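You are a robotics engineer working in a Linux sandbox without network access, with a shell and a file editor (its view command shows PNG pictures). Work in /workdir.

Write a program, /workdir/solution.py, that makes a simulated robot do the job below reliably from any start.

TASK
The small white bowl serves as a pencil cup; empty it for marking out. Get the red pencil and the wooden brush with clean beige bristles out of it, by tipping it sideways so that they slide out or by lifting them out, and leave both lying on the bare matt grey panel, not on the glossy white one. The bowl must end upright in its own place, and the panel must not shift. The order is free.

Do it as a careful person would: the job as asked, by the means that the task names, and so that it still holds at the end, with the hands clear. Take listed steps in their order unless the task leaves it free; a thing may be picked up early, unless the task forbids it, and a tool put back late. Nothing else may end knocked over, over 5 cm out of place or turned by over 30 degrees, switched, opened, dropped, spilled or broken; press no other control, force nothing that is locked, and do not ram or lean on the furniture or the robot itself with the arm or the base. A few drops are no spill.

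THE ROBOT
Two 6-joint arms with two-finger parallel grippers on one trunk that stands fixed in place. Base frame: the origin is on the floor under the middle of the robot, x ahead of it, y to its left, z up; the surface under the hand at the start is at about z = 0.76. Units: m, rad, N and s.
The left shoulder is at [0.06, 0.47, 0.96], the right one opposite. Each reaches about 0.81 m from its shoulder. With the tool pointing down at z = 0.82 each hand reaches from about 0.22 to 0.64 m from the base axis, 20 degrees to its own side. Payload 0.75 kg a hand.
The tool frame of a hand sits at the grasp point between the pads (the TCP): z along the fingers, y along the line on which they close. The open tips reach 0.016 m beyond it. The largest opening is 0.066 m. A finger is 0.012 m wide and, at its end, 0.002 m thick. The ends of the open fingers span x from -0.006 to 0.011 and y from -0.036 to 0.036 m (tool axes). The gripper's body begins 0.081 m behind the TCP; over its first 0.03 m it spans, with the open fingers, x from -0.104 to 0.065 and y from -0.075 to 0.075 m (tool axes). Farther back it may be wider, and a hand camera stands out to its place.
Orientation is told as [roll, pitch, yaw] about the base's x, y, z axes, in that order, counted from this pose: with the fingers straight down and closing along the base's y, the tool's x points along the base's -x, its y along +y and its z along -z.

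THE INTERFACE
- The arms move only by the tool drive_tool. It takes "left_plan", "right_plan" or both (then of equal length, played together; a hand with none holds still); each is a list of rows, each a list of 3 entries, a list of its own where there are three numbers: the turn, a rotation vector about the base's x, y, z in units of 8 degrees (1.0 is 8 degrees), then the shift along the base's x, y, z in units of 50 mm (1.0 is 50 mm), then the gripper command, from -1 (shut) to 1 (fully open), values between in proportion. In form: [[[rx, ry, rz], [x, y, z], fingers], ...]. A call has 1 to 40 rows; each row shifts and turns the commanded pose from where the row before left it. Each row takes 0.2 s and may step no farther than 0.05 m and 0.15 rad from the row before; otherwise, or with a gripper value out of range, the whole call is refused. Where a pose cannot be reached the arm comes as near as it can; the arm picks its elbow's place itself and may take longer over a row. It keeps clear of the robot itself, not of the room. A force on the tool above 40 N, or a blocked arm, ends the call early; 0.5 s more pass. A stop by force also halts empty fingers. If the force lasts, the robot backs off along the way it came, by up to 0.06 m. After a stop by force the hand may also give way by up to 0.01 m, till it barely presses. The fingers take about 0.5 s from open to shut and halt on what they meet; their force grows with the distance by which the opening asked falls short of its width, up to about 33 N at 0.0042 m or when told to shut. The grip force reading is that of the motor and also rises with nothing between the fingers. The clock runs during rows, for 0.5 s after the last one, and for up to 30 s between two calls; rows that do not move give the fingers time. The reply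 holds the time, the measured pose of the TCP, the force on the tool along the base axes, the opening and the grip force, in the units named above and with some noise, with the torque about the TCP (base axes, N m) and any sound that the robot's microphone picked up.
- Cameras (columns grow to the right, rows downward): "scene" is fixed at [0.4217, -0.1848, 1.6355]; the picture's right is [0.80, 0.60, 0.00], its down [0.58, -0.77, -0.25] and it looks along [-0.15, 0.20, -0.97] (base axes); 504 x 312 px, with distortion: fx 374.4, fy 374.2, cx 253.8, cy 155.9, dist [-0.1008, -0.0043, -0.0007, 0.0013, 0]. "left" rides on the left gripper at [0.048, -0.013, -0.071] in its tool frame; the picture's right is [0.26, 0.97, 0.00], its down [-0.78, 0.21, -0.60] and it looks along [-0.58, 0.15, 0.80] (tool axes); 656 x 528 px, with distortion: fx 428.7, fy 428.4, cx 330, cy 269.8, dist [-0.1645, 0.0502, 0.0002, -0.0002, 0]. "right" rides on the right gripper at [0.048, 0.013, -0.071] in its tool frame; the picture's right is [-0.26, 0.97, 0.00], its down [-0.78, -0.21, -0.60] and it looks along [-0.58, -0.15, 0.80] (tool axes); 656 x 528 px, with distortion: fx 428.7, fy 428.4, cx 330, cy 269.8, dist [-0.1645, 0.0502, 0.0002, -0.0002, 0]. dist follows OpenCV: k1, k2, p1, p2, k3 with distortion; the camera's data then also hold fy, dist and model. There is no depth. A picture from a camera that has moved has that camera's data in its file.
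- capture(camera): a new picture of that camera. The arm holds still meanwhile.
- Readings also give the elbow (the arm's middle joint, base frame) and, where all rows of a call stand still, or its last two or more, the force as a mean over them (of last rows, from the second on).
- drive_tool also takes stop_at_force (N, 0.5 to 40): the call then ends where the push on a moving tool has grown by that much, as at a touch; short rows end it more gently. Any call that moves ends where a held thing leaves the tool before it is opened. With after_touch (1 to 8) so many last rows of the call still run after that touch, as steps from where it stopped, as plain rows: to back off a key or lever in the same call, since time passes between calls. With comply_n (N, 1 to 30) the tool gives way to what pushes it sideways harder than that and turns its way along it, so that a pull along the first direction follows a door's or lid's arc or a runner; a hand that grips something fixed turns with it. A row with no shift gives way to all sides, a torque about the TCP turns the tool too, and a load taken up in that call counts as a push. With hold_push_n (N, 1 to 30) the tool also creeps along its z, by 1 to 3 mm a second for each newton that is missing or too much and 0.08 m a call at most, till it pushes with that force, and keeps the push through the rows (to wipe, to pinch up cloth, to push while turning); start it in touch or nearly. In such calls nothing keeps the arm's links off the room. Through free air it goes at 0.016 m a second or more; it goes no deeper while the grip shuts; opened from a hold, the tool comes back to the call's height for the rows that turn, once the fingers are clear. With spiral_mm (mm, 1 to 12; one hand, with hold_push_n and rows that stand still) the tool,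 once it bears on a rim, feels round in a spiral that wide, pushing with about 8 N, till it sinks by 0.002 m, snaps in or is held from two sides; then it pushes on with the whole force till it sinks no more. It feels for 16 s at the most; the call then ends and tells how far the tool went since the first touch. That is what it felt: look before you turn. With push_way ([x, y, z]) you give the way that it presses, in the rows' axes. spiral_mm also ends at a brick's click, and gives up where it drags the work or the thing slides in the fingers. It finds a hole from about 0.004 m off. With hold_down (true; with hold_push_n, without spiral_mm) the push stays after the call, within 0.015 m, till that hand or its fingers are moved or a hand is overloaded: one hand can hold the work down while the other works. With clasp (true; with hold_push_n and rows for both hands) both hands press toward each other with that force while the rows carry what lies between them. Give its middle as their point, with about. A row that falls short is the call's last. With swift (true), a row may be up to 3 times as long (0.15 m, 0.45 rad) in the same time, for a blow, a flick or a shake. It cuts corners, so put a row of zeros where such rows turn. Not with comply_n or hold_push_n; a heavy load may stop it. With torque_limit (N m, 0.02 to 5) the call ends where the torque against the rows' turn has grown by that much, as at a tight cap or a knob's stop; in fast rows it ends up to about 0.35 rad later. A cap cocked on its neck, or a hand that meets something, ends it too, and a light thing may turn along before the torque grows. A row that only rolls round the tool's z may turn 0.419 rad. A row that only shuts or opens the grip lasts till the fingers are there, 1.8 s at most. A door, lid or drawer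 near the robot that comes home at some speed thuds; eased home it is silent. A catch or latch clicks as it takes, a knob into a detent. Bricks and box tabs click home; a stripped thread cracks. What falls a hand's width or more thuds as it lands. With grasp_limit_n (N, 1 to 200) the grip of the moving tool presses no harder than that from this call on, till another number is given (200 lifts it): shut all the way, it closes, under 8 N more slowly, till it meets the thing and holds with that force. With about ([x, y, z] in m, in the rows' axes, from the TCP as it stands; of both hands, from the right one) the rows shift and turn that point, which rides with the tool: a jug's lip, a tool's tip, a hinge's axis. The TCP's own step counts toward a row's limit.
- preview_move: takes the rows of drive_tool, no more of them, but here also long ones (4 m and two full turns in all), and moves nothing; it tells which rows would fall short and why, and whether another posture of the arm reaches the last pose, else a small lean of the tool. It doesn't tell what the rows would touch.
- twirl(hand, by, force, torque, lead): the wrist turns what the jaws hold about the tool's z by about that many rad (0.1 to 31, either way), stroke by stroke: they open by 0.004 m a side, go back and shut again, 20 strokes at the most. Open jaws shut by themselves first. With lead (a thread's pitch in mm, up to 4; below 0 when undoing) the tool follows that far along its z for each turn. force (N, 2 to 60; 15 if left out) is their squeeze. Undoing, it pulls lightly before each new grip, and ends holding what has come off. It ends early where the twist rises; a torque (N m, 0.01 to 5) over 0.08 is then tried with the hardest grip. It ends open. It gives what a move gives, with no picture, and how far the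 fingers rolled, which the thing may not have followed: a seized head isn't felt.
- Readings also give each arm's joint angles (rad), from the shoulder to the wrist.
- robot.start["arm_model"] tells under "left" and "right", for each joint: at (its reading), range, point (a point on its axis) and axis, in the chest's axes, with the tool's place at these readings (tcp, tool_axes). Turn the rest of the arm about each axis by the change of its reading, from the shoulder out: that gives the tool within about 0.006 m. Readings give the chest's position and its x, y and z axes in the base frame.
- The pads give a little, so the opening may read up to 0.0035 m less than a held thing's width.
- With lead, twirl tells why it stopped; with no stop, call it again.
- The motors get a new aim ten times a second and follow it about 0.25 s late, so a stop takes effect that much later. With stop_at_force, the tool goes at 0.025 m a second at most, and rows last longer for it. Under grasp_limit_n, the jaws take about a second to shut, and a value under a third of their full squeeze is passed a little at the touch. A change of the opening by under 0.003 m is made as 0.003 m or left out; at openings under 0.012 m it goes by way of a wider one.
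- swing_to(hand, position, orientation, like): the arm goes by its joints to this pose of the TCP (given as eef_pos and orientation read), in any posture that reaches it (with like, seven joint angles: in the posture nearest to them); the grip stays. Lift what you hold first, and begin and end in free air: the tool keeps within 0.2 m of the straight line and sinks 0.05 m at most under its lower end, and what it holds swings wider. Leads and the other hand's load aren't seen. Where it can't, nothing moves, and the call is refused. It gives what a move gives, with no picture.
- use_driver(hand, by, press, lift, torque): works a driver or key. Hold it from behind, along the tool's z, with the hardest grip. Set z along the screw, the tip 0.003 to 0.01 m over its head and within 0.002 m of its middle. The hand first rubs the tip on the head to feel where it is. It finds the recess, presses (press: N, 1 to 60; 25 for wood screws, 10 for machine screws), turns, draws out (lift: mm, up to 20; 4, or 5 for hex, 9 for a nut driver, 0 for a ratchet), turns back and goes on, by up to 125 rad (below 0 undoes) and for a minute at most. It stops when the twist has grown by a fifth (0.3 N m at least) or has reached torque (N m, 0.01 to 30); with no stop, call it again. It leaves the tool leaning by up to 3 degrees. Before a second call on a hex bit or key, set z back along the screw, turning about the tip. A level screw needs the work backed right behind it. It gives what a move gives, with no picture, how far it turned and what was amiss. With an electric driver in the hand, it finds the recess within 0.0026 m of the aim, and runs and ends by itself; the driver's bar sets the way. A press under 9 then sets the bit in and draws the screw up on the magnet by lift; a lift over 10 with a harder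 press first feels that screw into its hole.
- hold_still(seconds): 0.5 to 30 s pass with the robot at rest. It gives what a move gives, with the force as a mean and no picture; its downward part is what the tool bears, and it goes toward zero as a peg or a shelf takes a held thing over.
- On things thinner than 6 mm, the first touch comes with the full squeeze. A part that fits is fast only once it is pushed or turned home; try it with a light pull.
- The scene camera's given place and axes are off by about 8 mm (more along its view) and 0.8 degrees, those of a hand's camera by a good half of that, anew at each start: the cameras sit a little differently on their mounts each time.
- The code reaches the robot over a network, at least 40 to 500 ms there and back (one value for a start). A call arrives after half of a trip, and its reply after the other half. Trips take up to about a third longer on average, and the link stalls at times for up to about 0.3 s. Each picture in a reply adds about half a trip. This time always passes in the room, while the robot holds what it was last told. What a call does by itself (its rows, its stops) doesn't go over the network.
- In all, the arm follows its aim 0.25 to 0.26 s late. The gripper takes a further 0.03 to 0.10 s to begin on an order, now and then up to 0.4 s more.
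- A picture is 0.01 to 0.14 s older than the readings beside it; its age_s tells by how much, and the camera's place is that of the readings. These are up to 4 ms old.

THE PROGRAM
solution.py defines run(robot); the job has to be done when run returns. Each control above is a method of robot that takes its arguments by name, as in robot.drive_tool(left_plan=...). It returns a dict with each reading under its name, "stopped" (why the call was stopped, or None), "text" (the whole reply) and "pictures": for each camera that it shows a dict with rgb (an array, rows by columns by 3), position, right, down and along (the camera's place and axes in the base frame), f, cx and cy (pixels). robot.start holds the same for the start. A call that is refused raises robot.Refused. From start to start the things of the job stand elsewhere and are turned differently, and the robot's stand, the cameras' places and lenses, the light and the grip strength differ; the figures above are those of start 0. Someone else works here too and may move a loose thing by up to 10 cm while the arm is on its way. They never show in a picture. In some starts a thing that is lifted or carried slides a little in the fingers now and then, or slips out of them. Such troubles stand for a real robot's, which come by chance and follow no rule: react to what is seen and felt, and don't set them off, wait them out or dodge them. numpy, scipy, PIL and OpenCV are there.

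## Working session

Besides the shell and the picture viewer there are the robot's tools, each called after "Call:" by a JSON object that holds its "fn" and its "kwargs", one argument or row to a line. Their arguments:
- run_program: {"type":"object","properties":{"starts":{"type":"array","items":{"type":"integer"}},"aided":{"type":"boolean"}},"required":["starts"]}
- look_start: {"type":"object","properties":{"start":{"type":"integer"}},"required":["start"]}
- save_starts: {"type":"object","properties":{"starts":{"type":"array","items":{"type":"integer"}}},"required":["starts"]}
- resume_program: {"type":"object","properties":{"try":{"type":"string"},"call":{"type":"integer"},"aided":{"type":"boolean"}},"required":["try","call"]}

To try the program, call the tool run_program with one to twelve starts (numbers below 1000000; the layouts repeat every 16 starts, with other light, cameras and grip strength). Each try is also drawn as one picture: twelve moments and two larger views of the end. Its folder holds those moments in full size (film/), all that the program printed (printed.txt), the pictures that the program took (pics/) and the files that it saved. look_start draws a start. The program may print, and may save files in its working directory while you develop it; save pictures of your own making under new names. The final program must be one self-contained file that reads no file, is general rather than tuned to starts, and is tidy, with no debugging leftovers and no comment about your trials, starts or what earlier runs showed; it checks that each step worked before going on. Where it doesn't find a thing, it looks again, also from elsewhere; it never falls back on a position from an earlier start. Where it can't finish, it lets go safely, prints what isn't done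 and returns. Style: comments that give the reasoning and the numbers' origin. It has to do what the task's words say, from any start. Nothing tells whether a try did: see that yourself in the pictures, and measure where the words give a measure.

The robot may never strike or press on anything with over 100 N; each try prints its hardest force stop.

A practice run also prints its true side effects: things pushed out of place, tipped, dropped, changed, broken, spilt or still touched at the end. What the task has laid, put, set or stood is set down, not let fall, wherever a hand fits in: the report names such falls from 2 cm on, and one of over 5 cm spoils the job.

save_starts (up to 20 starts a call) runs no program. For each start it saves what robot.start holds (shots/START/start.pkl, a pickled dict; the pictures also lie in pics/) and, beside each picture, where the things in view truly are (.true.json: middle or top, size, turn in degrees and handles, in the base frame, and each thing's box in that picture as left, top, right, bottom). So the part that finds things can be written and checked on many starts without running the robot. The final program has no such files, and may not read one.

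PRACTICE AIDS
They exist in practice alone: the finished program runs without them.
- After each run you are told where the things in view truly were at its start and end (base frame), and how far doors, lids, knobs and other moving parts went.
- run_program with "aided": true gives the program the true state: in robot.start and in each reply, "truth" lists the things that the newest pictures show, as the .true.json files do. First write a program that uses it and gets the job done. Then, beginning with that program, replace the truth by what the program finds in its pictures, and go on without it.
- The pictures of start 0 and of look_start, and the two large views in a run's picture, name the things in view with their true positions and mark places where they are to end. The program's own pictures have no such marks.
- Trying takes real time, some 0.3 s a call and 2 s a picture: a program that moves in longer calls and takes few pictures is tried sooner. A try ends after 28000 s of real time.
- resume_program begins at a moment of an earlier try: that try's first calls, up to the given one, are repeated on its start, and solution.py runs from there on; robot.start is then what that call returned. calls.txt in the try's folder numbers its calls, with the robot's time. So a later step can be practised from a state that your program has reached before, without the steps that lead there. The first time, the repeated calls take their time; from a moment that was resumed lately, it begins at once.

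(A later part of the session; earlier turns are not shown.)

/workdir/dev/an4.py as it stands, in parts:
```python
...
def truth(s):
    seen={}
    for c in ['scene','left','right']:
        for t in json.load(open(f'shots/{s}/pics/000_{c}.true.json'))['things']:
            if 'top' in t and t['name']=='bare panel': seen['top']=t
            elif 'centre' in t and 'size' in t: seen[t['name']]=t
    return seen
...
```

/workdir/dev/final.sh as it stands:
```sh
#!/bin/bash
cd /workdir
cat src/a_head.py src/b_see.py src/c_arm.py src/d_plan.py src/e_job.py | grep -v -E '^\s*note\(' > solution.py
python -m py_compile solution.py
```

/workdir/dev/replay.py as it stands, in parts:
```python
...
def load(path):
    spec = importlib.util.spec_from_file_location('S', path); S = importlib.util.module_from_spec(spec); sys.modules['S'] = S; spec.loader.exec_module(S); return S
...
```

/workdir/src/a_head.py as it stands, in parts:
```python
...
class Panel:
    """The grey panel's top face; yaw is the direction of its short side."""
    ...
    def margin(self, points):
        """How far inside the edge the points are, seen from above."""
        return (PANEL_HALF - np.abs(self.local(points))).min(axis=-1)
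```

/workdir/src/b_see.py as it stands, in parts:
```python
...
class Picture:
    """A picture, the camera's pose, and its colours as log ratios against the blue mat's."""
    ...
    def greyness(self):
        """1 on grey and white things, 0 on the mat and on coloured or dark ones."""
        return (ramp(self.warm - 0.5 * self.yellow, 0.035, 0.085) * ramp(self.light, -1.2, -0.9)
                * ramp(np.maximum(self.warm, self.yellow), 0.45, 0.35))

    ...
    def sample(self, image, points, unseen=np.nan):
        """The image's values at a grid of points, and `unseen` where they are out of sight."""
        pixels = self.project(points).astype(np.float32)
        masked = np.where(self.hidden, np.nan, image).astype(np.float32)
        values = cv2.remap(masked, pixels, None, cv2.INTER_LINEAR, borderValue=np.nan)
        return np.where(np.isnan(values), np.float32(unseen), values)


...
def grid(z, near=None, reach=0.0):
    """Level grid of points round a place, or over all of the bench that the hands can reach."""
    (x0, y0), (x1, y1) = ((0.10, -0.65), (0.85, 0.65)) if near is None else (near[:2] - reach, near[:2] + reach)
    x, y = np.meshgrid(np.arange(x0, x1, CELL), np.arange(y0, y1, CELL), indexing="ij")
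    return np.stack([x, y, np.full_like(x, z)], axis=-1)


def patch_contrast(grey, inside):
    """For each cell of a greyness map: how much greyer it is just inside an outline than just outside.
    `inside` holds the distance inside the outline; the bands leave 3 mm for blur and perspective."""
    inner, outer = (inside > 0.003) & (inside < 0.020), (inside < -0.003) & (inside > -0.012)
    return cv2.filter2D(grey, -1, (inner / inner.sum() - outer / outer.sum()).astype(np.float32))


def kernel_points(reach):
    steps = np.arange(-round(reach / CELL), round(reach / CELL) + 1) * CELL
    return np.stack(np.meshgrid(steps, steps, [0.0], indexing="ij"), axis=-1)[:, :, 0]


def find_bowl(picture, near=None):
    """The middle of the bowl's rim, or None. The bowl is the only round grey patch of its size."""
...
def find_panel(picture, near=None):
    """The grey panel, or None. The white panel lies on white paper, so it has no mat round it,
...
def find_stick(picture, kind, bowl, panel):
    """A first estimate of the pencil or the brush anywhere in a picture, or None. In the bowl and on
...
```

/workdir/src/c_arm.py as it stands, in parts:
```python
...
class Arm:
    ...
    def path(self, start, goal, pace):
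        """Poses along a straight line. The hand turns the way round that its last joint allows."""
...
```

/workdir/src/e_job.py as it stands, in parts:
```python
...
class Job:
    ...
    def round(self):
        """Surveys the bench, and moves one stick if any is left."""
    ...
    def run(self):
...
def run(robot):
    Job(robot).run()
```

```bash
cd /workdir && for r in runs/041_start{132,149,159}; do echo == $r; grep -E 'survey|plan|SETBACK|panel \[' $r/notes.txt | cut -c1-210 | head -24; done; python - <<'E'
from PIL import Image
import numpy as np
Image.fromarray(np.hstack([np.array(Image.open(f'runs/041_start{n}/faulted_scene.png')) for n in (132,149,159)])).save('view/f.png')
E
```

```text
== runs/041_start132
  7    TRUE bare panel [ 437. -152.  764.] -145.0 0 [0.76, 0.768]
 21 survey [panel [ 694. -178.] yaw 3.0] [476. 134. 811.] [pen [453.5 163.4 811. ] yaw 68.6 rise 0.0] [bru [469.7 157.1 811. ] yaw 64.2 rise 0.0]
 21 plan [left c=4.2 final=False s=5 way=1 lean=-0 -> [bru [330.   0. 764.] yaw 90.0 rise 0.0]]
 25 panel [panel [ 770.2 -225.4] yaw 2.7] [0.  0.  0.7] [0.26 1.2  0.01]
 27 SETBACK Setback('the hand does not see the brush where it was')
 55 survey [panel [ 416. -152.] yaw 33.0] [468. 146. 811.]
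 55 SETBACK Setback('what is left is out of sight, out of reach or has no room for the fingers')
 82 survey [panel [ 414. -152.] yaw 33.0] [464. 132. 811.]
 82 SETBACK Setback('what is left is out of sight, out of reach or has no room for the fingers')
109 survey [panel [ 416. -152.] yaw 33.0] [464. 132. 811.]
109 SETBACK Setback('what is left is out of sight, out of reach or has no room for the fingers')
136 survey [panel [ 414. -152.] yaw 33.0] [464. 132. 811.]
136 SETBACK Setback('what is left is out of sight, out of reach or has no room for the fingers')
163 survey [panel [ 414. -152.] yaw 33.0] [464. 132. 811.]
163 SETBACK Setback('what is left is out of sight, out of reach or has no room for the fingers')
190 survey [panel [ 414. -152.] yaw 33.0] [464. 132. 811.]
190 SETBACK Setback('what is left is out of sight, out of reach or has no room for the fingers')
217 survey [panel [ 416. -152.] yaw 33.0] [464. 132. 811.]
217 SETBACK Setback('what is left is out of sight, out of reach or has no room for the fingers')
244 survey [panel [ 416. -152.] yaw 33.0] [464. 132. 811.]
244 SETBACK Setback('what is left is out of sight, out of reach or has no room for the fingers')
271 survey [panel [ 416. -152.] yaw 33.0] [464. 132. 811.]
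271 SETBACK Setback('what is left is out of sight, out of reach or has no room for the fingers')
298 survey [panel [ 414. -152.] yaw 33.0] [464. 132. 811.]
== runs/041_start149
  7    TRUE bare panel [ 419. -128.  764.] -109.0 0 [0.76, 0.768]
 16 survey [panel [ 434. -122.] yaw 69.0] [518. 164. 811.] [pen [502.4 199.2 811.1] yaw 91.8 rise 22.4] [bru [527.8 198.2 811.1] yaw 90.2 rise 25.6]
 16 plan [left c=3.2 final=True s=-6 way=1 lean=-35 -> [bru [444.  -95.9 772. ] yaw 139.0 rise 0.0]]
 20 panel [panel [ 418.3 -135.8] yaw 69.2] [0.  0.  2.7] [-1.52  2.85  0.01]
 26 plan [left c=3.6 final=True s=-6 way=1 lean=-35 -> [bru [ 428.2 -109.6  772. ] yaw 139.2 rise 0.0]]
 72 survey [panel [ 440. -124.] yaw 69.0] [504. 148. 811.] [bru [ 476.2 -104.5  768. ] yaw 142.5 rise 0.0]
 76 panel [panel [ 419.7 -123.6] yaw 69.7] [0.  0.  0.5] [ 1.2   3.28 -0.01]
 82 second look [panel [ 419.7 -123.6] yaw 69.7] [bru [ 437.7 -100.3  774.2] yaw 141.2 rise -2.7]
 84 SETBACK Setback('what is left is out of sight, out of reach or has no room for the fingers')
111 survey [panel [ 414. -114.] yaw 69.0] [502. 148. 811.] [bru [398.8 -67.  768. ] yaw -40.3 rise 0.0]
113 panel [panel [ 419.5 -123. ] yaw 69.6] [0.  0.  0.6] [ 1.1   3.23 -0.01]
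119 second look [panel [ 419.5 -123. ] yaw 69.6] [bru [396.4 -66.7 772.4] yaw -39.0 rise 2.3]
121 plan [right c=0.2 final=True s=-0 way=1 lean=-0 -> [bru [ 427.9 -100.6  772. ] yaw 179.6 rise 0.0]]
123 panel [panel [ 422.  -122.7] yaw 70.2] [ 0.   0.  -1.5] [ 1.06  3.02 -0.01]
129 plan [right c=0.2 final=True s=-0 way=1 lean=-0 -> [bru [ 430.1 -100.1  772. ] yaw -179.8 rise 0.0]]
139 SETBACK Setback('the right arm stopped: stopped in row 7 (right hand): the held thing left the tool; the commanded pose is now the measured one')
169 survey [panel [ 414. -114.] yaw 69.0] [504. 148. 811.] [bru [397.5 -63.7 768. ] yaw -40.3 rise 0.0]
169 plan [right c=0.8 final=True s=-0 way=-1 lean=0 -> [bru [422.6 -91.6 772. ] yaw -1.0 rise 0.0]]
171 panel [panel [ 421.7 -122.1] yaw 70.2] [ 0.   0.  -1.9] [ 1.09  2.9  -0.01]
177 plan [right c=0.8 final=True s=-0 way=-1 lean=0 -> [bru [429.9 -99.5 772. ] yaw 0.2 rise 0.0]]
199    TRUE bare panel [ 418. -130.  764.] -109.0 0 [0.76, 0.768]
223 survey [panel [ 414. -116.] yaw 69.0] [504. 148. 811.] [bru [ 485.9 -102.9  768. ] yaw 177.0 rise 0.0]
225 panel [panel [ 421.7 -124. ] yaw 70.8] [ 0.   0.  -2.3] [ 1.14  2.74 -0.  ]
231 second look [panel [ 421.7 -124. ] yaw 70.8] [bru [ 484.9 -103.   771.3] yaw 179.0 rise -3.1]
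== runs/041_start159
  5    TRUE bare panel [ 415. -138.  764.] 35.0 0 [0.76, 0.768]
 31 survey [panel [ 432. -138.] yaw 33.0] [420. 106. 811.] [pen [449.  145.9 811. ] yaw 96.6 rise 23.5]
 31 plan [left c=6.1 final=True s=39 way=1 lean=-30 -> [pen [ 398.5 -159.8  771.8] yaw 108.0 rise 0.0]]
 35 panel [panel [ 418.4 -138.4] yaw 37.4] [ 0.   0.  -3.1] [ 1.68 -1.45  0.  ]
 41 plan [left c=3.8 final=False s=-14 way=1 lean=-10 -> [pen [270.   30.  763.8] yaw 90.0 rise 0.0]]
 87 survey [panel [ 432. -138.] yaw 33.0] [434. 118. 811.] [bru [494.9 221.  813. ] yaw -87.6 rise -25.5]
 87 plan [left c=2.7 final=True s=-14 way=-1 lean=35 -> [bru [ 398.5 -159.8  772. ] yaw -67.0 rise 0.0]]
 89 panel [panel [ 418.4 -139.4] yaw 37.4] [ 0.   0.  -3.2] [ 1.51 -1.44  0.01]
 91 SETBACK Setback('the hand does not see the brush where it was')
119 survey [panel [ 432. -138.] yaw 33.0] [432. 116. 811.]
119 SETBACK Setback('what is left is out of sight, out of reach or has no room for the fingers')
146 survey [panel [ 432. -138.] yaw 33.0] [432. 116. 811.] [bru [480.9 161.  808. ] yaw 94.3 rise 27.8]
146 plan [left c=4.9 final=True s=29 way=1 lean=-30 -> [bru [ 398.5 -159.8  772. ] yaw 118.0 rise 0.0]]
148 panel [panel [ 418.1 -139.3] yaw 37.3] [ 0.   0.  -3.1] [ 1.4  -1.46  0.01]
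154 plan [left c=4.3 final=False s=-9 way=1 lean=-5 -> [bru [300.  15. 764.] yaw 75.0 rise 0.0]]
200 survey [panel [ 432. -138.] yaw 33.0] [434. 114. 811.] [bru [316.2   5.8 768. ] yaw 71.7 rise 0.0]
200 plan [right c=0.1 final=True s=-0 way=-1 lean=0 -> [bru [ 452.1 -124.9  772. ] yaw 103.0 rise 0.0]]
204 panel [panel [ 416.1 -132.8] yaw 35.9] [0.  0.  0.5] [ 3.17  3.44 -0.02]
210 plan [right c=0.1 final=True s=-0 way=-1 lean=0 -> [bru [ 435.6 -118.7  772. ] yaw 105.9 rise 0.0]]
249 survey [panel [ 706. -230.] yaw -3.0] [434. 114. 811.] [pen [278.8  52.1 768. ] yaw 85.7 rise 0.0] [bru [ 439.7 -116.1  768. ] yaw 103.3 rise 0.0]
249 plan [left c=2.5 final=False s=-0 way=1 lean=-0 -> [pen [300.  -15.  763.8] yaw 90.0 rise 0.0]]
251 panel [panel [ 735.2 -265.6] yaw 5.0] [ 0.   0.  -2.3] [ 1.75 -0.83 -0.01]
257 plan [left c=2.6 final=False s=-0 way=1 lean=-0 -> [pen [330.  -15.  763.8] yaw 90.0 rise 0.0]]
294 survey [panel [ 708. -230.] yaw -3.0] [430. 114. 811.] [pen [339.4   2.  768. ] yaw 86.9 rise 0.0] [bru [ 440.9 -116.   768. ] yaw 103.2 rise 0.0]
```

View /workdir/view/f.png

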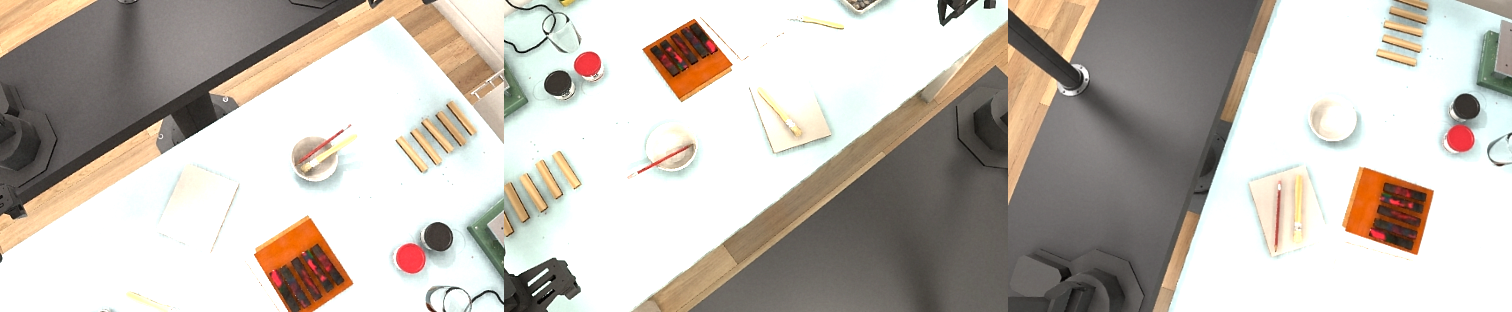

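```bash
cd /workdir && cat > dev/t_gain.py <<'E'
"""Survey errors of the scene camera under rising exposure, against the same picture as taken."""
import sys, glob, json, os, pickle
os.environ['OMP_NUM_THREADS']=os.environ['OPENBLAS_NUM_THREADS']='1'
import numpy as np, cv2
cv2.setNumThreads(1)
from PIL import Image
from multiprocessing import Pool
sys.path.insert(0,'.'); import solution as S
def look(d):
    P=S.Picture(d); b,p=S.find_bowl(P),S.find_panel(P)
    return P,b,p
def one(f):
    d=json.load(open(f[:-4]+'.json')); rgb=np.array(Image.open(f).convert('RGB')); d['rgb']=rgb
    P,b0,p0=look(d); out=[]
    if b0 is None or p0 is None: return out
    s0={k:S.find_stick(P,k,b0,p0) for k in S.KINDS}
    mat=(P.greyness()<0.5)&(np.maximum(P.warm,P.yellow)<0.2)&(P.light>-0.65)
    for level in (225,240,252,265,280,300):
        d['rgb']=np.clip(rgb*(level/np.median(rgb[mat][:,2])),0,255).astype(np.uint8)
        P,b,p=look(d); e=[np.nan if b is None else np.linalg.norm(b-b0), np.nan if p is None else np.linalg.norm(p.middle-p0.middle)]
        for k in S.KINDS:
            s=S.find_stick(P,k,b0,p0); e.append(np.nan if s is None or s0[k] is None else np.linalg.norm(s.middle-s0[k].middle))
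        out.append((f,level,float((d['rgb'].max(axis=2)>=253).mean()),float((d['rgb'].min(axis=2)>=250).mean()),*e))
    return out
if __name__=='__main__':
    fs=[]
    for r in sorted(glob.glob('runs/03[0127]_start*')):
        sc=sorted(glob.glob(r+'/pics/*_scene.png')); fs+=[sc[1],sc[-1]]
    with Pool(3) as p: res=[o for out in p.imap(one,fs) for o in out]
    pickle.dump(res,open('view/gain.pkl','wb'))
    a=np.array([r[1:] for r in res])
    for col,name in ((1,'any channel'),(2,'all channels')):
        print(name)
        for lo,hi in ((0,0.01),(0.01,0.03),(0.03,0.06),(0.06,0.1),(0.1,0.15),(0.15,0.2),(0.2,0.3),(0.3,0.4),(0.4,1)):
            g=a[(a[:,col]>=lo)&(a[:,col]<hi)][:,3:]
            if len(g): print(f' {lo:.2f}-{hi:.2f} n={len(g):3d} missing',np.isnan(g).mean(0).round(2),'wrong>15mm',(g>0.015).mean(0).round(2))
E
dev/final.sh; time python dev/t_gain.py
python - <<'E'
import glob, numpy as np
from PIL import Image
res=[]
for r in sorted(glob.glob('/workdir/shots/*'))+sorted(glob.glob('/workdir/runs/03[0127]_*')):
    for c in ('left','right','scene'):
        fs=sorted(glob.glob(r+f'/pics/*_{c}.png'))
        for f in fs[:4]:
            a=np.array(Image.open(f).convert('RGB'))[::3,::3]; res.append((round(float((a.max(axis=2)>=253).mean()),3),round(float((a.min(axis=2)>=250).mean()),3),f[9:]))
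print(len(res)); [print(r) for r in sorted(res)[::-1][:22]]
E
```

```text
any channel
 0.00-0.01 n=  4 missing [0. 0. 0. 0.] wrong>15mm [0. 0. 0. 0.]
 0.01-0.03 n=  2 missing [0. 0. 0. 0.] wrong>15mm [0. 0. 0. 0.]
 0.03-0.06 n= 20 missing [0. 0. 0. 0.] wrong>15mm [0. 0. 0. 0.]
 0.06-0.10 n= 34 missing [0. 0. 0. 0.] wrong>15mm [0. 0. 0. 0.]
 0.10-0.15 n= 52 missing [0.   0.02 0.   0.  ] wrong>15mm [0. 0. 0. 0.]
 0.15-0.20 n= 33 missing [0.   0.12 0.   0.  ] wrong>15mm [0. 0. 0. 0.]
 0.20-0.30 n=109 missing [0.   0.06 0.   0.  ] wrong>15mm [0. 0. 0. 0.]
 0.30-0.40 n=109 missing [0.03 0.17 0.   0.  ] wrong>15mm [0.01 0.   0.   0.  ]
 0.40-1.00 n=195 missing [0.34 0.62 0.   0.01] wrong>15mm [0.01 0.   0.   0.01]
all channels
 0.00-0.01 n=  9 missing [0. 0. 0. 0.] wrong>15mm [0. 0. 0. 0.]
 0.01-0.03 n= 33 missing [0. 0. 0. 0.] wrong>15mm [0. 0. 0. 0.]
 0.03-0.06 n=116 missing [0. 0. 0. 0.] wrong>15mm [0. 0. 0. 0.]
 0.06-0.10 n= 90 missing [0.   0.04 0.   0.  ] wrong>15mm [0. 0. 0. 0.]
 0.10-0.15 n= 61 missing [0.   0.16 0.   0.  ] wrong>15mm [0. 0. 0. 0.]
 0.15-0.20 n= 65 missing [0.   0.12 0.   0.  ] wrong>15mm [0. 0. 0. 0.]
 0.20-0.30 n= 76 missing [0.09 0.41 0.   0.  ] wrong>15mm [0.01 0.   0.   0.  ]
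 0.30-0.40 n= 62 missing [0.39 0.84 0.   0.02] wrong>15mm [0. 0. 0. 0.]
 0.40-1.00 n= 46 missing [0.85 1.   0.   0.  ] wrong>15mm [0.04 0.   0.   0.02]
747
(0.495, 0.346, 'runs/037_start156/pics/006_scene.png')
(0.489, 0.329, 'runs/037_start156/pics/111_scene.png')
(0.489, 0.327, 'runs/037_start156/pics/059_scene.png')
(0.479, 0.329, 'runs/037_start156/pics/000_scene.png')
(0.22, 0.005, 'shots/55/pics/000_left.png')
(0.165, 0.072, 'runs/030_start73/pics/009_left.png')
(0.162, 0.005, 'runs/032_start84/pics/000_right.png')
(0.162, 0.005, 'runs/031_start84/pics/000_right.png')
(0.14, 0.041, 'runs/030_start80/pics/009_left.png')
(0.12, 0.053, 'runs/031_start101/pics/000_right.png')
(0.116, 0.004, 'runs/031_start86/pics/000_left.png')
(0.113, 0.042, 'runs/030_start80/pics/011_left.png')
(0.106, 0.018, 'runs/031_start87/pics/050_right.png')
(0.094, 0.024, 'runs/037_start161/pics/000_scene.png')
(0.092, 0.055, 'runs/031_start95/pics/046_right.png')
(0.092, 0.039, 'runs/031_start85/pics/014_left.png')
(0.087, 0.01, 'shots/2079/pics/000_right.png')
(0.081, 0.04, 'runs/037_start161/pics/006_scene.png')
(0.08, 0.025, 'shots/55/pics/000_right.png')
(0.077, 0.024, 'shots/15/pics/000_right.png')
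(0.077, 0.0, 'runs/030_start74/pics/009_right.png')
(0.076, 0.0, 'runs/031_start84/pics/049_right.png')
real	4m42.322s
user	9m9.460s
sys	0m6.967s
```

```bash
cd /workdir && cat > dev/t_over.py <<'E'
"""What the hands' overview pictures give, against the truth."""
import sys, glob, json, os, pickle
os.environ['OMP_NUM_THREADS']=os.environ['OPENBLAS_NUM_THREADS']='1'
import numpy as np, cv2
cv2.setNumThreads(1)
from multiprocessing import Pool
sys.path.insert(0,'.'); import solution as S
def one(run):
    start,log=pickle.load(open(run+'/log.pkl','rb')); out=[]; true={}; had=set()
    for i,(name,k,r) in enumerate([('capture',{'camera':'scene'},start)]+log):
        if name!='capture': continue
        for t in r.get('truth',[]):
            if 'centre' in t and 'size' in t: true[t['name']]=np.array(t['centre'])
        d=r['pictures'][k['camera']]
        if k['camera']!='scene' and d['position'][2]<1.0 or i==0: continue
        key=(k['camera'],)+tuple(np.round(np.array(d['position'])/0.02).astype(int))+tuple(np.round(np.r_[true.get('pencil',0),true.get('paint brush',0)],2))
        if key in had: continue
        had.add(key); P=S.Picture(d); pts=S.grid(S.PANEL_Z); g=P.greyness()
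        grey=P.sample(g,pts,0.5); unseen=np.isnan(P.sample(g,pts)).astype(np.float32)
        best={'t':(0,0),'f':(0,0)}; near=np.linalg.norm((pts-true['bare panel'])[...,:2],axis=-1)<0.06
        res=[]
        for yaw in np.radians(np.arange(0,180,6)):
            inside=S.Panel(np.zeros(3),yaw).margin(S.kernel_points(0.135))
            inner,outer=(inside>0.003)&(inside<0.020),(inside<-0.003)&(inside>-0.012)
            sc=S.patch_contrast(grey,inside); pess=sc-0.5*cv2.filter2D(unseen,-1,(inner/inner.sum()+outer/outer.sum()).astype(np.float32))
            res.append([sc[near].max(),pess[near].max(),sc[~near].max(),pess[~near].max()])
        b=S.find_bowl(P)
        out.append((run[5:],i,k['camera'],np.round(d['position'],2),np.max(res,axis=0),None if b is None else np.linalg.norm((b-true['small bowl'])[:2])))
    return out
if __name__=='__main__':
    with Pool(3) as p: res=[o for out in p.imap(one,sys.argv[1:]) for o in out]
    pickle.dump(res,open('view/over.pkl','wb'))
    for cam in ('scene','hand'):
        r=[o for o in res if (o[2]=='scene')==(cam=='scene')]; a=np.array([o[4] for o in r])
        print(cam,len(r)); 
        for j,n in enumerate(('true opt','true pess','false opt','false pess')): print('  ',n,np.percentile(a[:,j],[0,5,25,50,75,95,99,100]).round(2),'>0.65:',(a[:,j]>0.65).sum(),'>0.55',(a[:,j]>0.55).sum())
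        e=np.array([o[5] for o in r if o[5] is not None]); print('   bowl found',len(e),np.sort(e)[::-1][:12].round(3))
    for o in sorted(res,key=lambda o:-o[4][3])[:10]: print(*o[:4],o[4].round(2))
E
time python dev/t_over.py runs/041_start* runs/035_start* runs/038_start156 runs/034_start143
```

```text
scene 57
   true opt [0.05 0.58 0.84 0.86 0.89 0.95 0.96 0.96] >0.65: 54 >0.55 54
   true pess [0.05 0.58 0.84 0.86 0.89 0.95 0.96 0.96] >0.65: 54 >0.55 54
   false opt [0.31 0.44 0.51 0.53 0.54 0.6  0.6  0.6 ] >0.65: 0 >0.55 9
   false pess [0.22 0.28 0.42 0.49 0.54 0.6  0.6  0.6 ] >0.65: 0 >0.55 9
   bowl found 54 [0.019 0.019 0.018 0.018 0.015 0.015 0.015 0.015 0.011 0.011 0.01  0.01 ]
hand 305
   true opt [0.   0.04 0.21 0.5  0.65 0.86 0.95 0.98] >0.65: 76 >0.55 132
   true pess [-1.   -0.92 -0.48  0.2   0.52  0.83  0.92  0.98] >0.65: 46 >0.55 67
   false opt [0.3  0.32 0.39 0.45 0.5  0.61 0.68 0.7 ] >0.65: 7 >0.55 32
   false pess [0.16 0.16 0.31 0.38 0.48 0.6  0.68 0.7 ] >0.65: 6 >0.55 23
   bowl found 165 [0.069 0.056 0.056 0.054 0.054 0.053 0.052 0.052 0.052 0.047 0.042 0.041]
041_start160 43 left [ 0.19 -0.08  1.01] [0.94 0.91 0.7  0.7 ]
035_start16 105 left [ 0.14 -0.1   1.04] [0.88 0.82 0.69 0.69]
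035_start16 12 left [ 0.19 -0.08  1.01] [0.92 0.87 0.69 0.69]
035_start16 76 right [ 0.22 -0.08  1.03] [0.9  0.83 0.68 0.68]
035_start16 74 right [ 0.22 -0.07  1.02] [0.9  0.84 0.68 0.68]
041_start132 430 right [ 0.3  -0.09  1.07] [0.87 0.84 0.66 0.66]
041_start160 12 left [ 0.19 -0.08  1.  ] [0.97 0.97 0.68 0.64]
041_start132 20 right [0.13 0.05 1.07] [0.56 0.26 0.64 0.64]
041_start132 46 right [ 0.13 -0.09  1.08] [0.88 0.88 0.64 0.64]
041_start132 52 right [ 0.31 -0.09  1.07] [0.87 0.83 0.62 0.62]
real	2m54.376s
user	5m2.999s
sys	0m6.213s
```

```bash
cd /workdir && wc -l src/*.py && cat src/a_head.py && cat src/e_job.py
```

```text
  128 src/a_head.py
  282 src/b_see.py
  341 src/c_arm.py
  250 src/d_plan.py
  319 src/e_job.py
 1320 total
"""Lift the red pencil and the clean brush out of the bowl and lay them on the grey panel.

The scene camera says roughly where things are. A hand then measures them with its own camera,
because only that camera is fixed to the fingers. One "stick" (pencil or brush) at a time is taken,
carried and set down, and the bench is surveyed anew after each move, so a slip or a thing that
somebody has shifted merely leads to another round. The bowl itself is never gripped.
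Units are m, rad and s, in the base frame.
"""
from contextlib import suppress
from copy import copy
from dataclasses import dataclass, replace
from itertools import product

import cv2
import numpy as np
from scipy import ndimage
from scipy.optimize import least_squares, lsq_linear
from scipy.spatial import cKDTree
from scipy.spatial.transform import Rotation

UP = np.array([0.0, 0.0, 1.0])
FINGERS_DOWN = np.diag([-1.0, 1.0, -1.0])  # tool axes at orientation [0, 0, 0]

# The bench and the things' own sizes; where they stand is always taken from pictures.
TABLE_Z = 0.760
PANEL_Z = TABLE_Z + 0.008
PANEL_HALF = np.array([0.149, 0.191]) / 2
RIM_Z = TABLE_Z + 0.051
BOWL_RADIUS = 0.059
BOWL_WALL = ((0.0, 0.028, 0.046, 0.055, 0.0575), (0.004, 0.004, 0.018, 0.035, 0.049))  # radius, height

# The gripper, from the robot's description.
FULL_OPENING = 0.066
TIP_REACH = 0.016  # the tips end this far beyond the TCP
TIP_HALF_WIDTH = 0.006


class Setback(Exception):
    """A step did not work out; the job goes on from a fresh look at the bench."""


def unit(v):
    return v / np.linalg.norm(v, axis=-1, keepdims=True)


def wrap(angle, period=2 * np.pi):
    return (angle + period / 2) % period - period / 2


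def turn(vector):
    """Rotation matrix of a rotation vector."""
    return cv2.Rodrigues(np.asarray(vector, float))[0]


def turn_vector(matrix):
    return Rotation.from_matrix(matrix).as_rotvec()


def heading(yaw, rise=0.0):
    return np.array([np.cos(yaw) * np.cos(rise), np.sin(yaw) * np.cos(rise), np.sin(rise)])


def axes_along(x):
    """Axes with the given x, a level y and z pointing downward."""
    y = unit(np.cross(x, UP))
    return np.stack([x, y, np.cross(x, y)], axis=-1)


def ramp(value, low, high):
    """0 at low, 1 at high, and in proportion between."""
    return np.clip((value - low) / (high - low), 0.0, 1.0)


@dataclass(frozen=True)
class Kind:
    """The pencil or the brush. Places along it count from its middle toward its blunt end."""
    name: str
    length: float
    thickness: float
    gripped: float  # the most that shut fingers read on it; the pads give a little
    widths: tuple  # places along it, and its widths there
    paint: tuple   # where its long one-coloured part begins and ends

    def width(self, place):
        return np.interp(place, *self.widths)


PENCIL = Kind("pencil", length=0.172, thickness=0.0075, gripped=0.007,
              widths=((-0.086, -0.070), (0.002, 0.008)), paint=(-0.073, 0.062))
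BRUSH = Kind("brush", length=0.165, thickness=0.008, gripped=0.015,
             widths=((-0.025, -0.005, 0.010, 0.050), (0.017, 0.013, 0.013, 0.017)), paint=(-0.031, 0.0825))
KINDS = (PENCIL, BRUSH)


@dataclass(frozen=True)
class Stick:
    """Where the pencil or the brush is; axis points to its blunt end."""
    kind: Kind
    middle: np.ndarray
    axis: np.ndarray

    def at(self, place):
        return self.middle + np.multiply.outer(place, self.axis)

    def line(self, count=25):
        return self.at(np.linspace(-0.5, 0.5, count) * self.kind.length)

    def shifted(self, shift):
        return replace(self, middle=self.middle + shift)


@dataclass(frozen=True)
class Panel:
    """The grey panel's top face; yaw is the direction of its short side."""
    middle: np.ndarray
    yaw: float

    def local(self, points):
        return ((points - self.middle) @ turn(self.yaw * UP))[..., :2]

    def world(self, local):
        return self.middle + local @ turn(self.yaw * UP)[:, :2].T

    def margin(self, points):
        """How far inside the edge the points are, seen from above."""
        return (PANEL_HALF - np.abs(self.local(points))).min(axis=-1)


# ---------------------------------------------------------------------------- the job

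ROUNDS = 20  # two moves do the job; the rest are for hand-overs, slips and things that were moved


def viewpoint(arm, target, yaw, distance, aside=0.0):
    """A pose, as upright and as near this yaw as the arm allows, from which its camera sees the
    target midway between the fingertips, or that far aside."""
    sight = unit(TIP_REACH * UP - arm.mount)
    outward = unit((target - arm.shoulder) * [1, 1, 0])
    options = product(np.radians(np.arange(-180, 180, 15)), np.radians(np.arange(-20, 41, 5)))
    for swing, lean in sorted(options, key=lambda option: abs(option[0]) + 2 * abs(option[1])):
        axes = turn(lean * np.cross(outward, UP)) @ turn((yaw + swing) * UP) @ FINGERS_DOWN
        tcp = target - axes @ (arm.mount + distance * sight + [0.0, aside, 0.0])
        back = -axes @ sight
        tcp = tcp + back * max(CLEAR_Z + 0.015 - tcp[2], 0.0) / back[2]  # the tips stay over all things
        if arm.reaches(tcp, axes, spare=0.005):
            return tcp, axes
    raise Setback(f"the {arm.side} hand cannot look at {np.round(target, 2)}")


def yaw_of(hold, stick):
    """The hand's yaw when it holds the stick at this place."""
    axes = hold.pose(stick.middle, stick.axis)[1]
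    return np.arctan2(-axes[0, 1], axes[1, 1])


def inspect_panel(arm, bench, yaw):
    """Measures the panel with this hand, which also tells how the hand truly stands."""
    panel = bench.panel
    for _ in range(1 if arm.levelled else 2):
        arm.move(viewpoint(arm, panel.middle, yaw, 0.29))
        panel = measure_panel(arm, arm.look(), panel)
        if panel is None:
            raise Setback("the hand does not see the panel where it was")
        arm.levelled = True
    note("panel", panel, arm.error)
    return bench.aligned(panel)


def inspect_sticks(arm, bench, kind, yaw):
    """Measures the stick and what is near it. The first picture centres it between the fingers;
    two more, 6 cm apart, give its height. Returns the bench and each stick's sightings."""
    sticks, bowls = dict(bench.sticks), []
    seen = {each: [] for each, stick in sticks.items() if stick_distance(stick.line(), sticks[kind]).min() < 0.06}
    for distance, aside in ((0.24, 0.0), (0.20, -0.03), (0.20, 0.03)):
        arm.move(viewpoint(arm, sticks[kind].middle, yaw, distance, aside))
        picture = arm.look()
        for each in seen:
            sighting = sight_stick(picture, sticks[each])
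            if sighting:
                seen[each].append(sighting)
                sticks[each], _ = measure_stick(seen[each], bench.sticks[each])
            elif each is kind:
                raise Setback(f"the hand does not see the {kind.name} where it was")
        bowls.append(find_bowl(picture, bench.bowl))
    bowls = [bowl for bowl in bowls if bowl is not None]
    note("bowls", bowls)
    return replace(bench, sticks=sticks, bowl=np.mean(bowls, axis=0) if bowls else bench.bowl), seen


def close_in(hold, bench, seen):
    """Measures the stick twice more with the hand turned as it will grip, since the hand's error
    changes by up to a centimetre with its posture. Ends straight before the grasp."""
    arm, stick = hold.arm, bench.sticks[hold.stick.kind]
    tcp, axes = hold.pose(stick.middle, stick.axis)
    offsets = np.array([[0.0, 0.025 * np.sign(arm.mount[1]), -0.075], [0.0, 0.0, -0.035]])
    # The fingers stay wide open for these looks, so beside the bowl they are taken from farther back.
    while min(clearance(hold, tcp + axes @ offset, axes, bench, FULL_OPENING) for offset in offsets) < 0.002:
        offsets[:, 2] -= 0.01
    for offset in offsets:
        tcp, axes = hold.pose(stick.middle, stick.axis)
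        arm.move((arm.within_reach(tcp + axes @ offset, axes), axes), pace=0.015)
        sighting = sight_stick(arm.look(), stick)
        if sighting is None:
            raise Setback(f"the {stick.kind.name} is no longer under the hand")
        seen = seen + [sighting]
        stick, misfit = measure_stick(seen, bench.sticks[stick.kind])
        note("close fit", stick, misfit, [sighting], offset)
        if misfit > 10:  # it counts in standard errors, and is about 3 for a stick at rest
            raise Setback(f"the {stick.kind.name} has moved")
    return stick


def ease_off(arm):
    """Fingers that bear on the top would scrape over it as they open or shut, or drag the panel along.
    The least step upward that the shoulder follows takes the load off."""
    if arm.bears:
        arm.move((arm.tcp + 0.0025 * UP, arm.axes), fine=True)
        note("eased", arm.tcp)


def take(hold, stick):
    """Grips the stick, and returns the hold as it turned out."""
    arm = hold.arm
    tcp, axes = hold.pose(stick.middle, stick.axis)
    arm.grip(hold.opening)
    arm.approach(tcp, axes, axes[:, 2], (0.02, 0.006, 0.0), feel=lies_flat(stick))
    note("at grasp", np.r_[(arm.tcp - tcp) @ axes, turn_vector(axes.T @ arm.axes)])
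    if lies_flat(stick):
        ease_off(arm)
    arm.grip(0.0)
    note("grip", arm.grip_width)
    if not arm.holding:
        raise Setback(f"the fingers missed the {stick.kind.name}")
    if arm.grip_width > stick.kind.gripped + 0.003:
        arm.grip(arm.grip_width + PLAY)
        raise Setback(f"the fingers caught more than the {stick.kind.name}")
    middle = (stick.middle - arm.tcp) @ arm.axes * [1, 0, 1]  # the fingers have centred it
    return replace(hold, stick=Stick(stick.kind, middle, unit(stick.axis @ arm.axes * [1, 0, 1])))


def carry(hold, spot):
    """Up till the stick is out of the bowl, then level and over to above the spot. It goes so high that the
    stick clears the rim by a centimetre even if it swings in the fingers and sinks by as much again.
    An end that hung into the bowl would drag that along unfelt."""
    arm = hold.arm
    stick = hold.placed(arm.tcp, arm.axes)
    lift = UP * max(RIM_Z + 0.015 - stick.line(2)[:, 2].min(), 0.0)
    lift += 0.025 * stick.axis[2] * stick.axis  # its lower end draws back from the bowl's wall
    arm.move((arm.within_reach(arm.tcp + lift, arm.axes), arm.axes), pace=0.012, fine=True)
    length, angle = hold.swing
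    height = RIM_Z + 0.02 + length * np.sin(angle)
    poses = [hold.pose(np.r_[place.middle[:2], height], unit(place.axis * [1, 1, 0])) for place in (stick, spot)]
    arm.move(*[(arm.within_reach(tcp, axes), axes) for tcp, axes in poses], pace=0.018)
    if not arm.holding:
        raise Setback(f"the {stick.kind.name} has slipped out")


def lay(hold, spot, floor):
    """Sets the stick down. The fingertips stay 4 mm over the floor, or they might drag the panel,
    and up to 7 mm if the hand leans, since its height was measured with it upright."""
    arm = hold.arm
    tcp, axes = hold.pose(spot.middle, spot.axis)
    tips = tcp + gripper_points(0.01)[0] @ axes.T
    tcp = tcp + UP * max(floor + 0.004 + 0.005 * np.linalg.norm(axes[:2, 2]) - tips[:, 2].min(), 0.0)
    # The hand comes down on an arc about the longer end's place. If the stick has swung, that end
    # lands first and stays put while the stick turns level, so it does not shove the panel.
    (length, angle), toward = hold.swing, -np.sign(hold.place) * spot.axis
    arc = [tcp + length * (np.sin(a) * UP + (1 - np.cos(a)) * toward) for a in np.arange(0.3, angle + 0.15, 0.3)]
    arm.move(*[(arm.within_reach(point, axes), axes) for point in arc[::-1]], pace=0.015)
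    arm.approach(tcp, axes, -UP, (0.015, 0.005, 0.0))
    note("at release", arm.tcp - tcp, hold.placed(arm.tcp, arm.axes))
    if not arm.holding:
        raise Setback(f"the {spot.kind.name} has slipped out")
    ease_off(arm)
    arm.grip(hold.opening)
    arm.move((arm.within_reach(arm.tcp - 0.03 * axes[:, 2], axes), axes), pace=0.01, fine=True)


class Job:
    """Surveys the bench and moves one stick at a time, till both are seen lying on the panel."""

    def __init__(self, robot):
        self.robot = robot
        self.troubles = (Setback, robot.Refused, ValueError)  # the last is a fit that breaks down
        self.arms = [Arm(robot, side) for side in ("left", "right")]
        self.pending = list(KINDS)
        self.scene_shift = np.zeros(3)
        self.sought = {}   # where to look first for a stick that the scene camera does not show
        self.laid = {}     # what a hand has set down on the panel, and where; not what fell there
        self.taken = None  # the last hold, and the place that its stick came from
        self.failed = []   # the planned holds that came to nothing
        self.places = []   # of the bowl and the panel, each time that the fixed camera has shown both

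    def park(self):
        for arm in self.arms:
            arm.rise(CLEAR_Z + 0.04)
        for arm in self.arms:
            arm.park()

    def overviews(self, likely):
        """The scene camera's picture and then, for as long as more are wanted, the hands' from above:
        first of the likely places, which the caller fills in as it finds them, then of the whole bench."""
        self.park()
        yield Picture(self.robot.capture(camera="scene")["pictures"]["scene"]).shifted(self.scene_shift)
        for arm in self.arms:
            # The views overlap by a stick's length, so that one of them shows it whole.
            sweep = product((0.30, 0.48), np.sign(arm.shoulder[1]) * np.array([0.0, 0.14, 0.28]))
            for x, y in [place[:2] for place in likely] + list(sweep):
                with suppress(Setback):
                    arm.move(viewpoint(arm, np.array([x, y, TABLE_Z]), 0.0, 0.36))
                    yield arm.look()
            arm.park()

    def survey(self):
        """Finds the bowl, the panel and the sticks, as far as any camera shows them."""
        first, bowl, panel, sticks, likely = None, None, None, {}, []
        for picture in self.overviews(likely):
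            first, seen = first or picture, find_panel(picture)
            panel = panel or seen
            if seen and np.linalg.norm(panel.middle - seen.middle) < 0.06:
                picture = picture.shifted(panel.middle - seen.middle)  # brings the cameras to agree
            bowl = find_bowl(picture) if bowl is None else bowl
            if bowl is not None and panel:
                if picture.tcp is None:
                    self.places.append(np.array([bowl, panel.middle]) - self.scene_shift)
                sticks = {kind: stick for kind in KINDS
                          if (stick := sticks.get(kind) or find_stick(picture, kind, bowl, panel))}
                likely[:] = [place for kind, place in self.sought.items() if kind not in sticks] + [bowl, panel.middle]
            if len(sticks) == len(KINDS):
                break
        self.park()
        if not likely:
            raise Setback("the bowl or the grey panel is not in sight")
        note("survey", panel, bowl, *sticks.values())
        self.sought.update({kind: stick.middle for kind, stick in sticks.items()})
        return Bench(first, panel, bowl, sticks)

    def second_look(self, bench, kind):
        """The bench with a stick on the panel measured from close by, if the nearer hand can do that."""
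        arm = min(self.arms, key=lambda arm: np.linalg.norm(bench.panel.middle - arm.shoulder))
        yaw = wrap(np.arctan2(*bench.sticks[kind].axis[1::-1]), np.pi)
        with suppress(Setback):
            bench, _ = inspect_sticks(arm, inspect_panel(arm, bench, yaw), kind, yaw)
        note("second look", bench.panel, bench.sticks[kind])
        self.park()
        return bench

    def take_stock(self):
        """Surveys the bench. A stick is done if it was set down by hand and is now seen
        on the panel, and not across the other."""
        bench = self.survey()
        for kind, stick in bench.sticks.items():
            # Glare can hide half of the paint from afar, and then a stick only seems to jut over the edge.
            if kind in self.laid and bench.panel.margin(stick.middle) > 0 and not lies_on(stick, bench.panel):
                bench = self.second_look(bench, kind)
        done = [kind for kind, stick in bench.sticks.items()
                if kind in self.laid and lies_on(stick, bench.panel)
                and all(stick_distance(stick.line(50), other).min() > 0 for other in bench.others(kind))]
        self.pending = [kind for kind in KINDS if kind not in done]
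        return bench

    def choose(self, bench, kinds, arms):
        """The best next move of one of these kinds with one of these arms."""
        plans = [plan_move(bench.sticks[kind], bench, arm, self.arms, self.failed)
                 for kind, arm in product(kinds, arms)]
        if not any(plans):
            raise Setback("what is left is out of sight, out of reach or has no room for the fingers")
        return min(filter(None, plans), key=lambda plan: plan.cost)

    def move_one(self, survey, kinds):
        """Plans a move from the survey, plans it anew from the hand's own measurements, and makes it."""
        plan = self.choose(survey, kinds, self.arms)
        note("plan", plan)
        kind, arm = plan.hold.stick.kind, plan.hold.arm
        try:
            bench = inspect_panel(arm, survey, yaw_of(plan.hold, plan.spot))
            # Later plans profit from what the hand tells of the scene camera's error, which is under 4 cm.
            self.scene_shift = np.clip(self.scene_shift + bench.panel.middle - survey.panel.middle, -0.04, 0.04)
            bench, seen = inspect_sticks(arm, bench, kind, yaw_of(plan.hold, bench.sticks[kind]))
            measured = [each for each in kinds if len(seen.get(each, ())) == len(seen[kind])]
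            plan = self.choose(bench, measured, [arm])
            note("plan", plan)
            self.follow(plan, bench, seen[plan.hold.stick.kind])
        except self.troubles:
            self.failed.append(plan.hold)
            raise

    def follow(self, plan, bench, seen):
        """Takes the stick, carries it and sets it down; each step raises a Setback if it fails."""
        stick = close_in(plan.hold, bench, seen)
        self.laid.pop(stick.kind, None)
        hold = take(plan.hold, stick)
        self.taken, self.sought[stick.kind] = (hold, stick), plan.spot.middle
        carry(hold, plan.spot)
        lay(hold, plan.spot, bench.floor(plan.spot.middle))
        if plan.final:
            self.laid[stick.kind] = plan.spot

    def let_go(self):
        """Puts back what a hand still holds after a setback, or failing that lowers it where it is."""
        for arm in self.arms:
            if arm.holding and self.taken:
                hold, origin = self.taken
                with suppress(*self.troubles):
                    carry(hold, origin)
                    lay(hold, origin.shifted(0.004 * UP), TABLE_Z)
            if arm.holding:
                arm.sink_and_open()
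        self.taken = None

    def round(self):
        """Surveys the bench, and moves one stick if any is left."""
        survey = self.take_stock()
        # One that was laid and is now covered cannot be taken, but it is still in the way.
        bench = replace(survey, sticks={**self.laid, **survey.sticks})
        # One that is done is moved again only if it leaves no room for the other.
        crowded = any(not len(panel_spots(kind, bench, self.arms[0])[0]) for kind in self.pending)
        if self.pending:
            self.move_one(bench, [kind for kind in survey.sticks if kind in self.pending or crowded])

    def run(self):
        for _ in range(ROUNDS):
            try:
                self.let_go()
                self.round()
            except self.troubles as trouble:
                print("Setback:", trouble)
                note("SETBACK", repr(trouble))
            if not self.pending:
                break
        else:
            with suppress(*self.troubles):
                self.let_go()
                self.take_stock()
        self.report()

    def report(self):
        for kind in KINDS:
            print(f"The {kind.name} {'is NOT seen lying' if kind in self.pending else 'lies'} on the grey panel.")
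        if self.places:
            for name, shift in zip(("bowl", "panel"), np.linalg.norm(self.places[-1] - self.places[0], axis=1)):
                if shift > 0.012:  # six cells of the survey's maps, well beyond their noise
                    print(f"The {name} is NOT in its place, but {shift:.2f} m from it.")


def run(robot):
    Job(robot).run()
```

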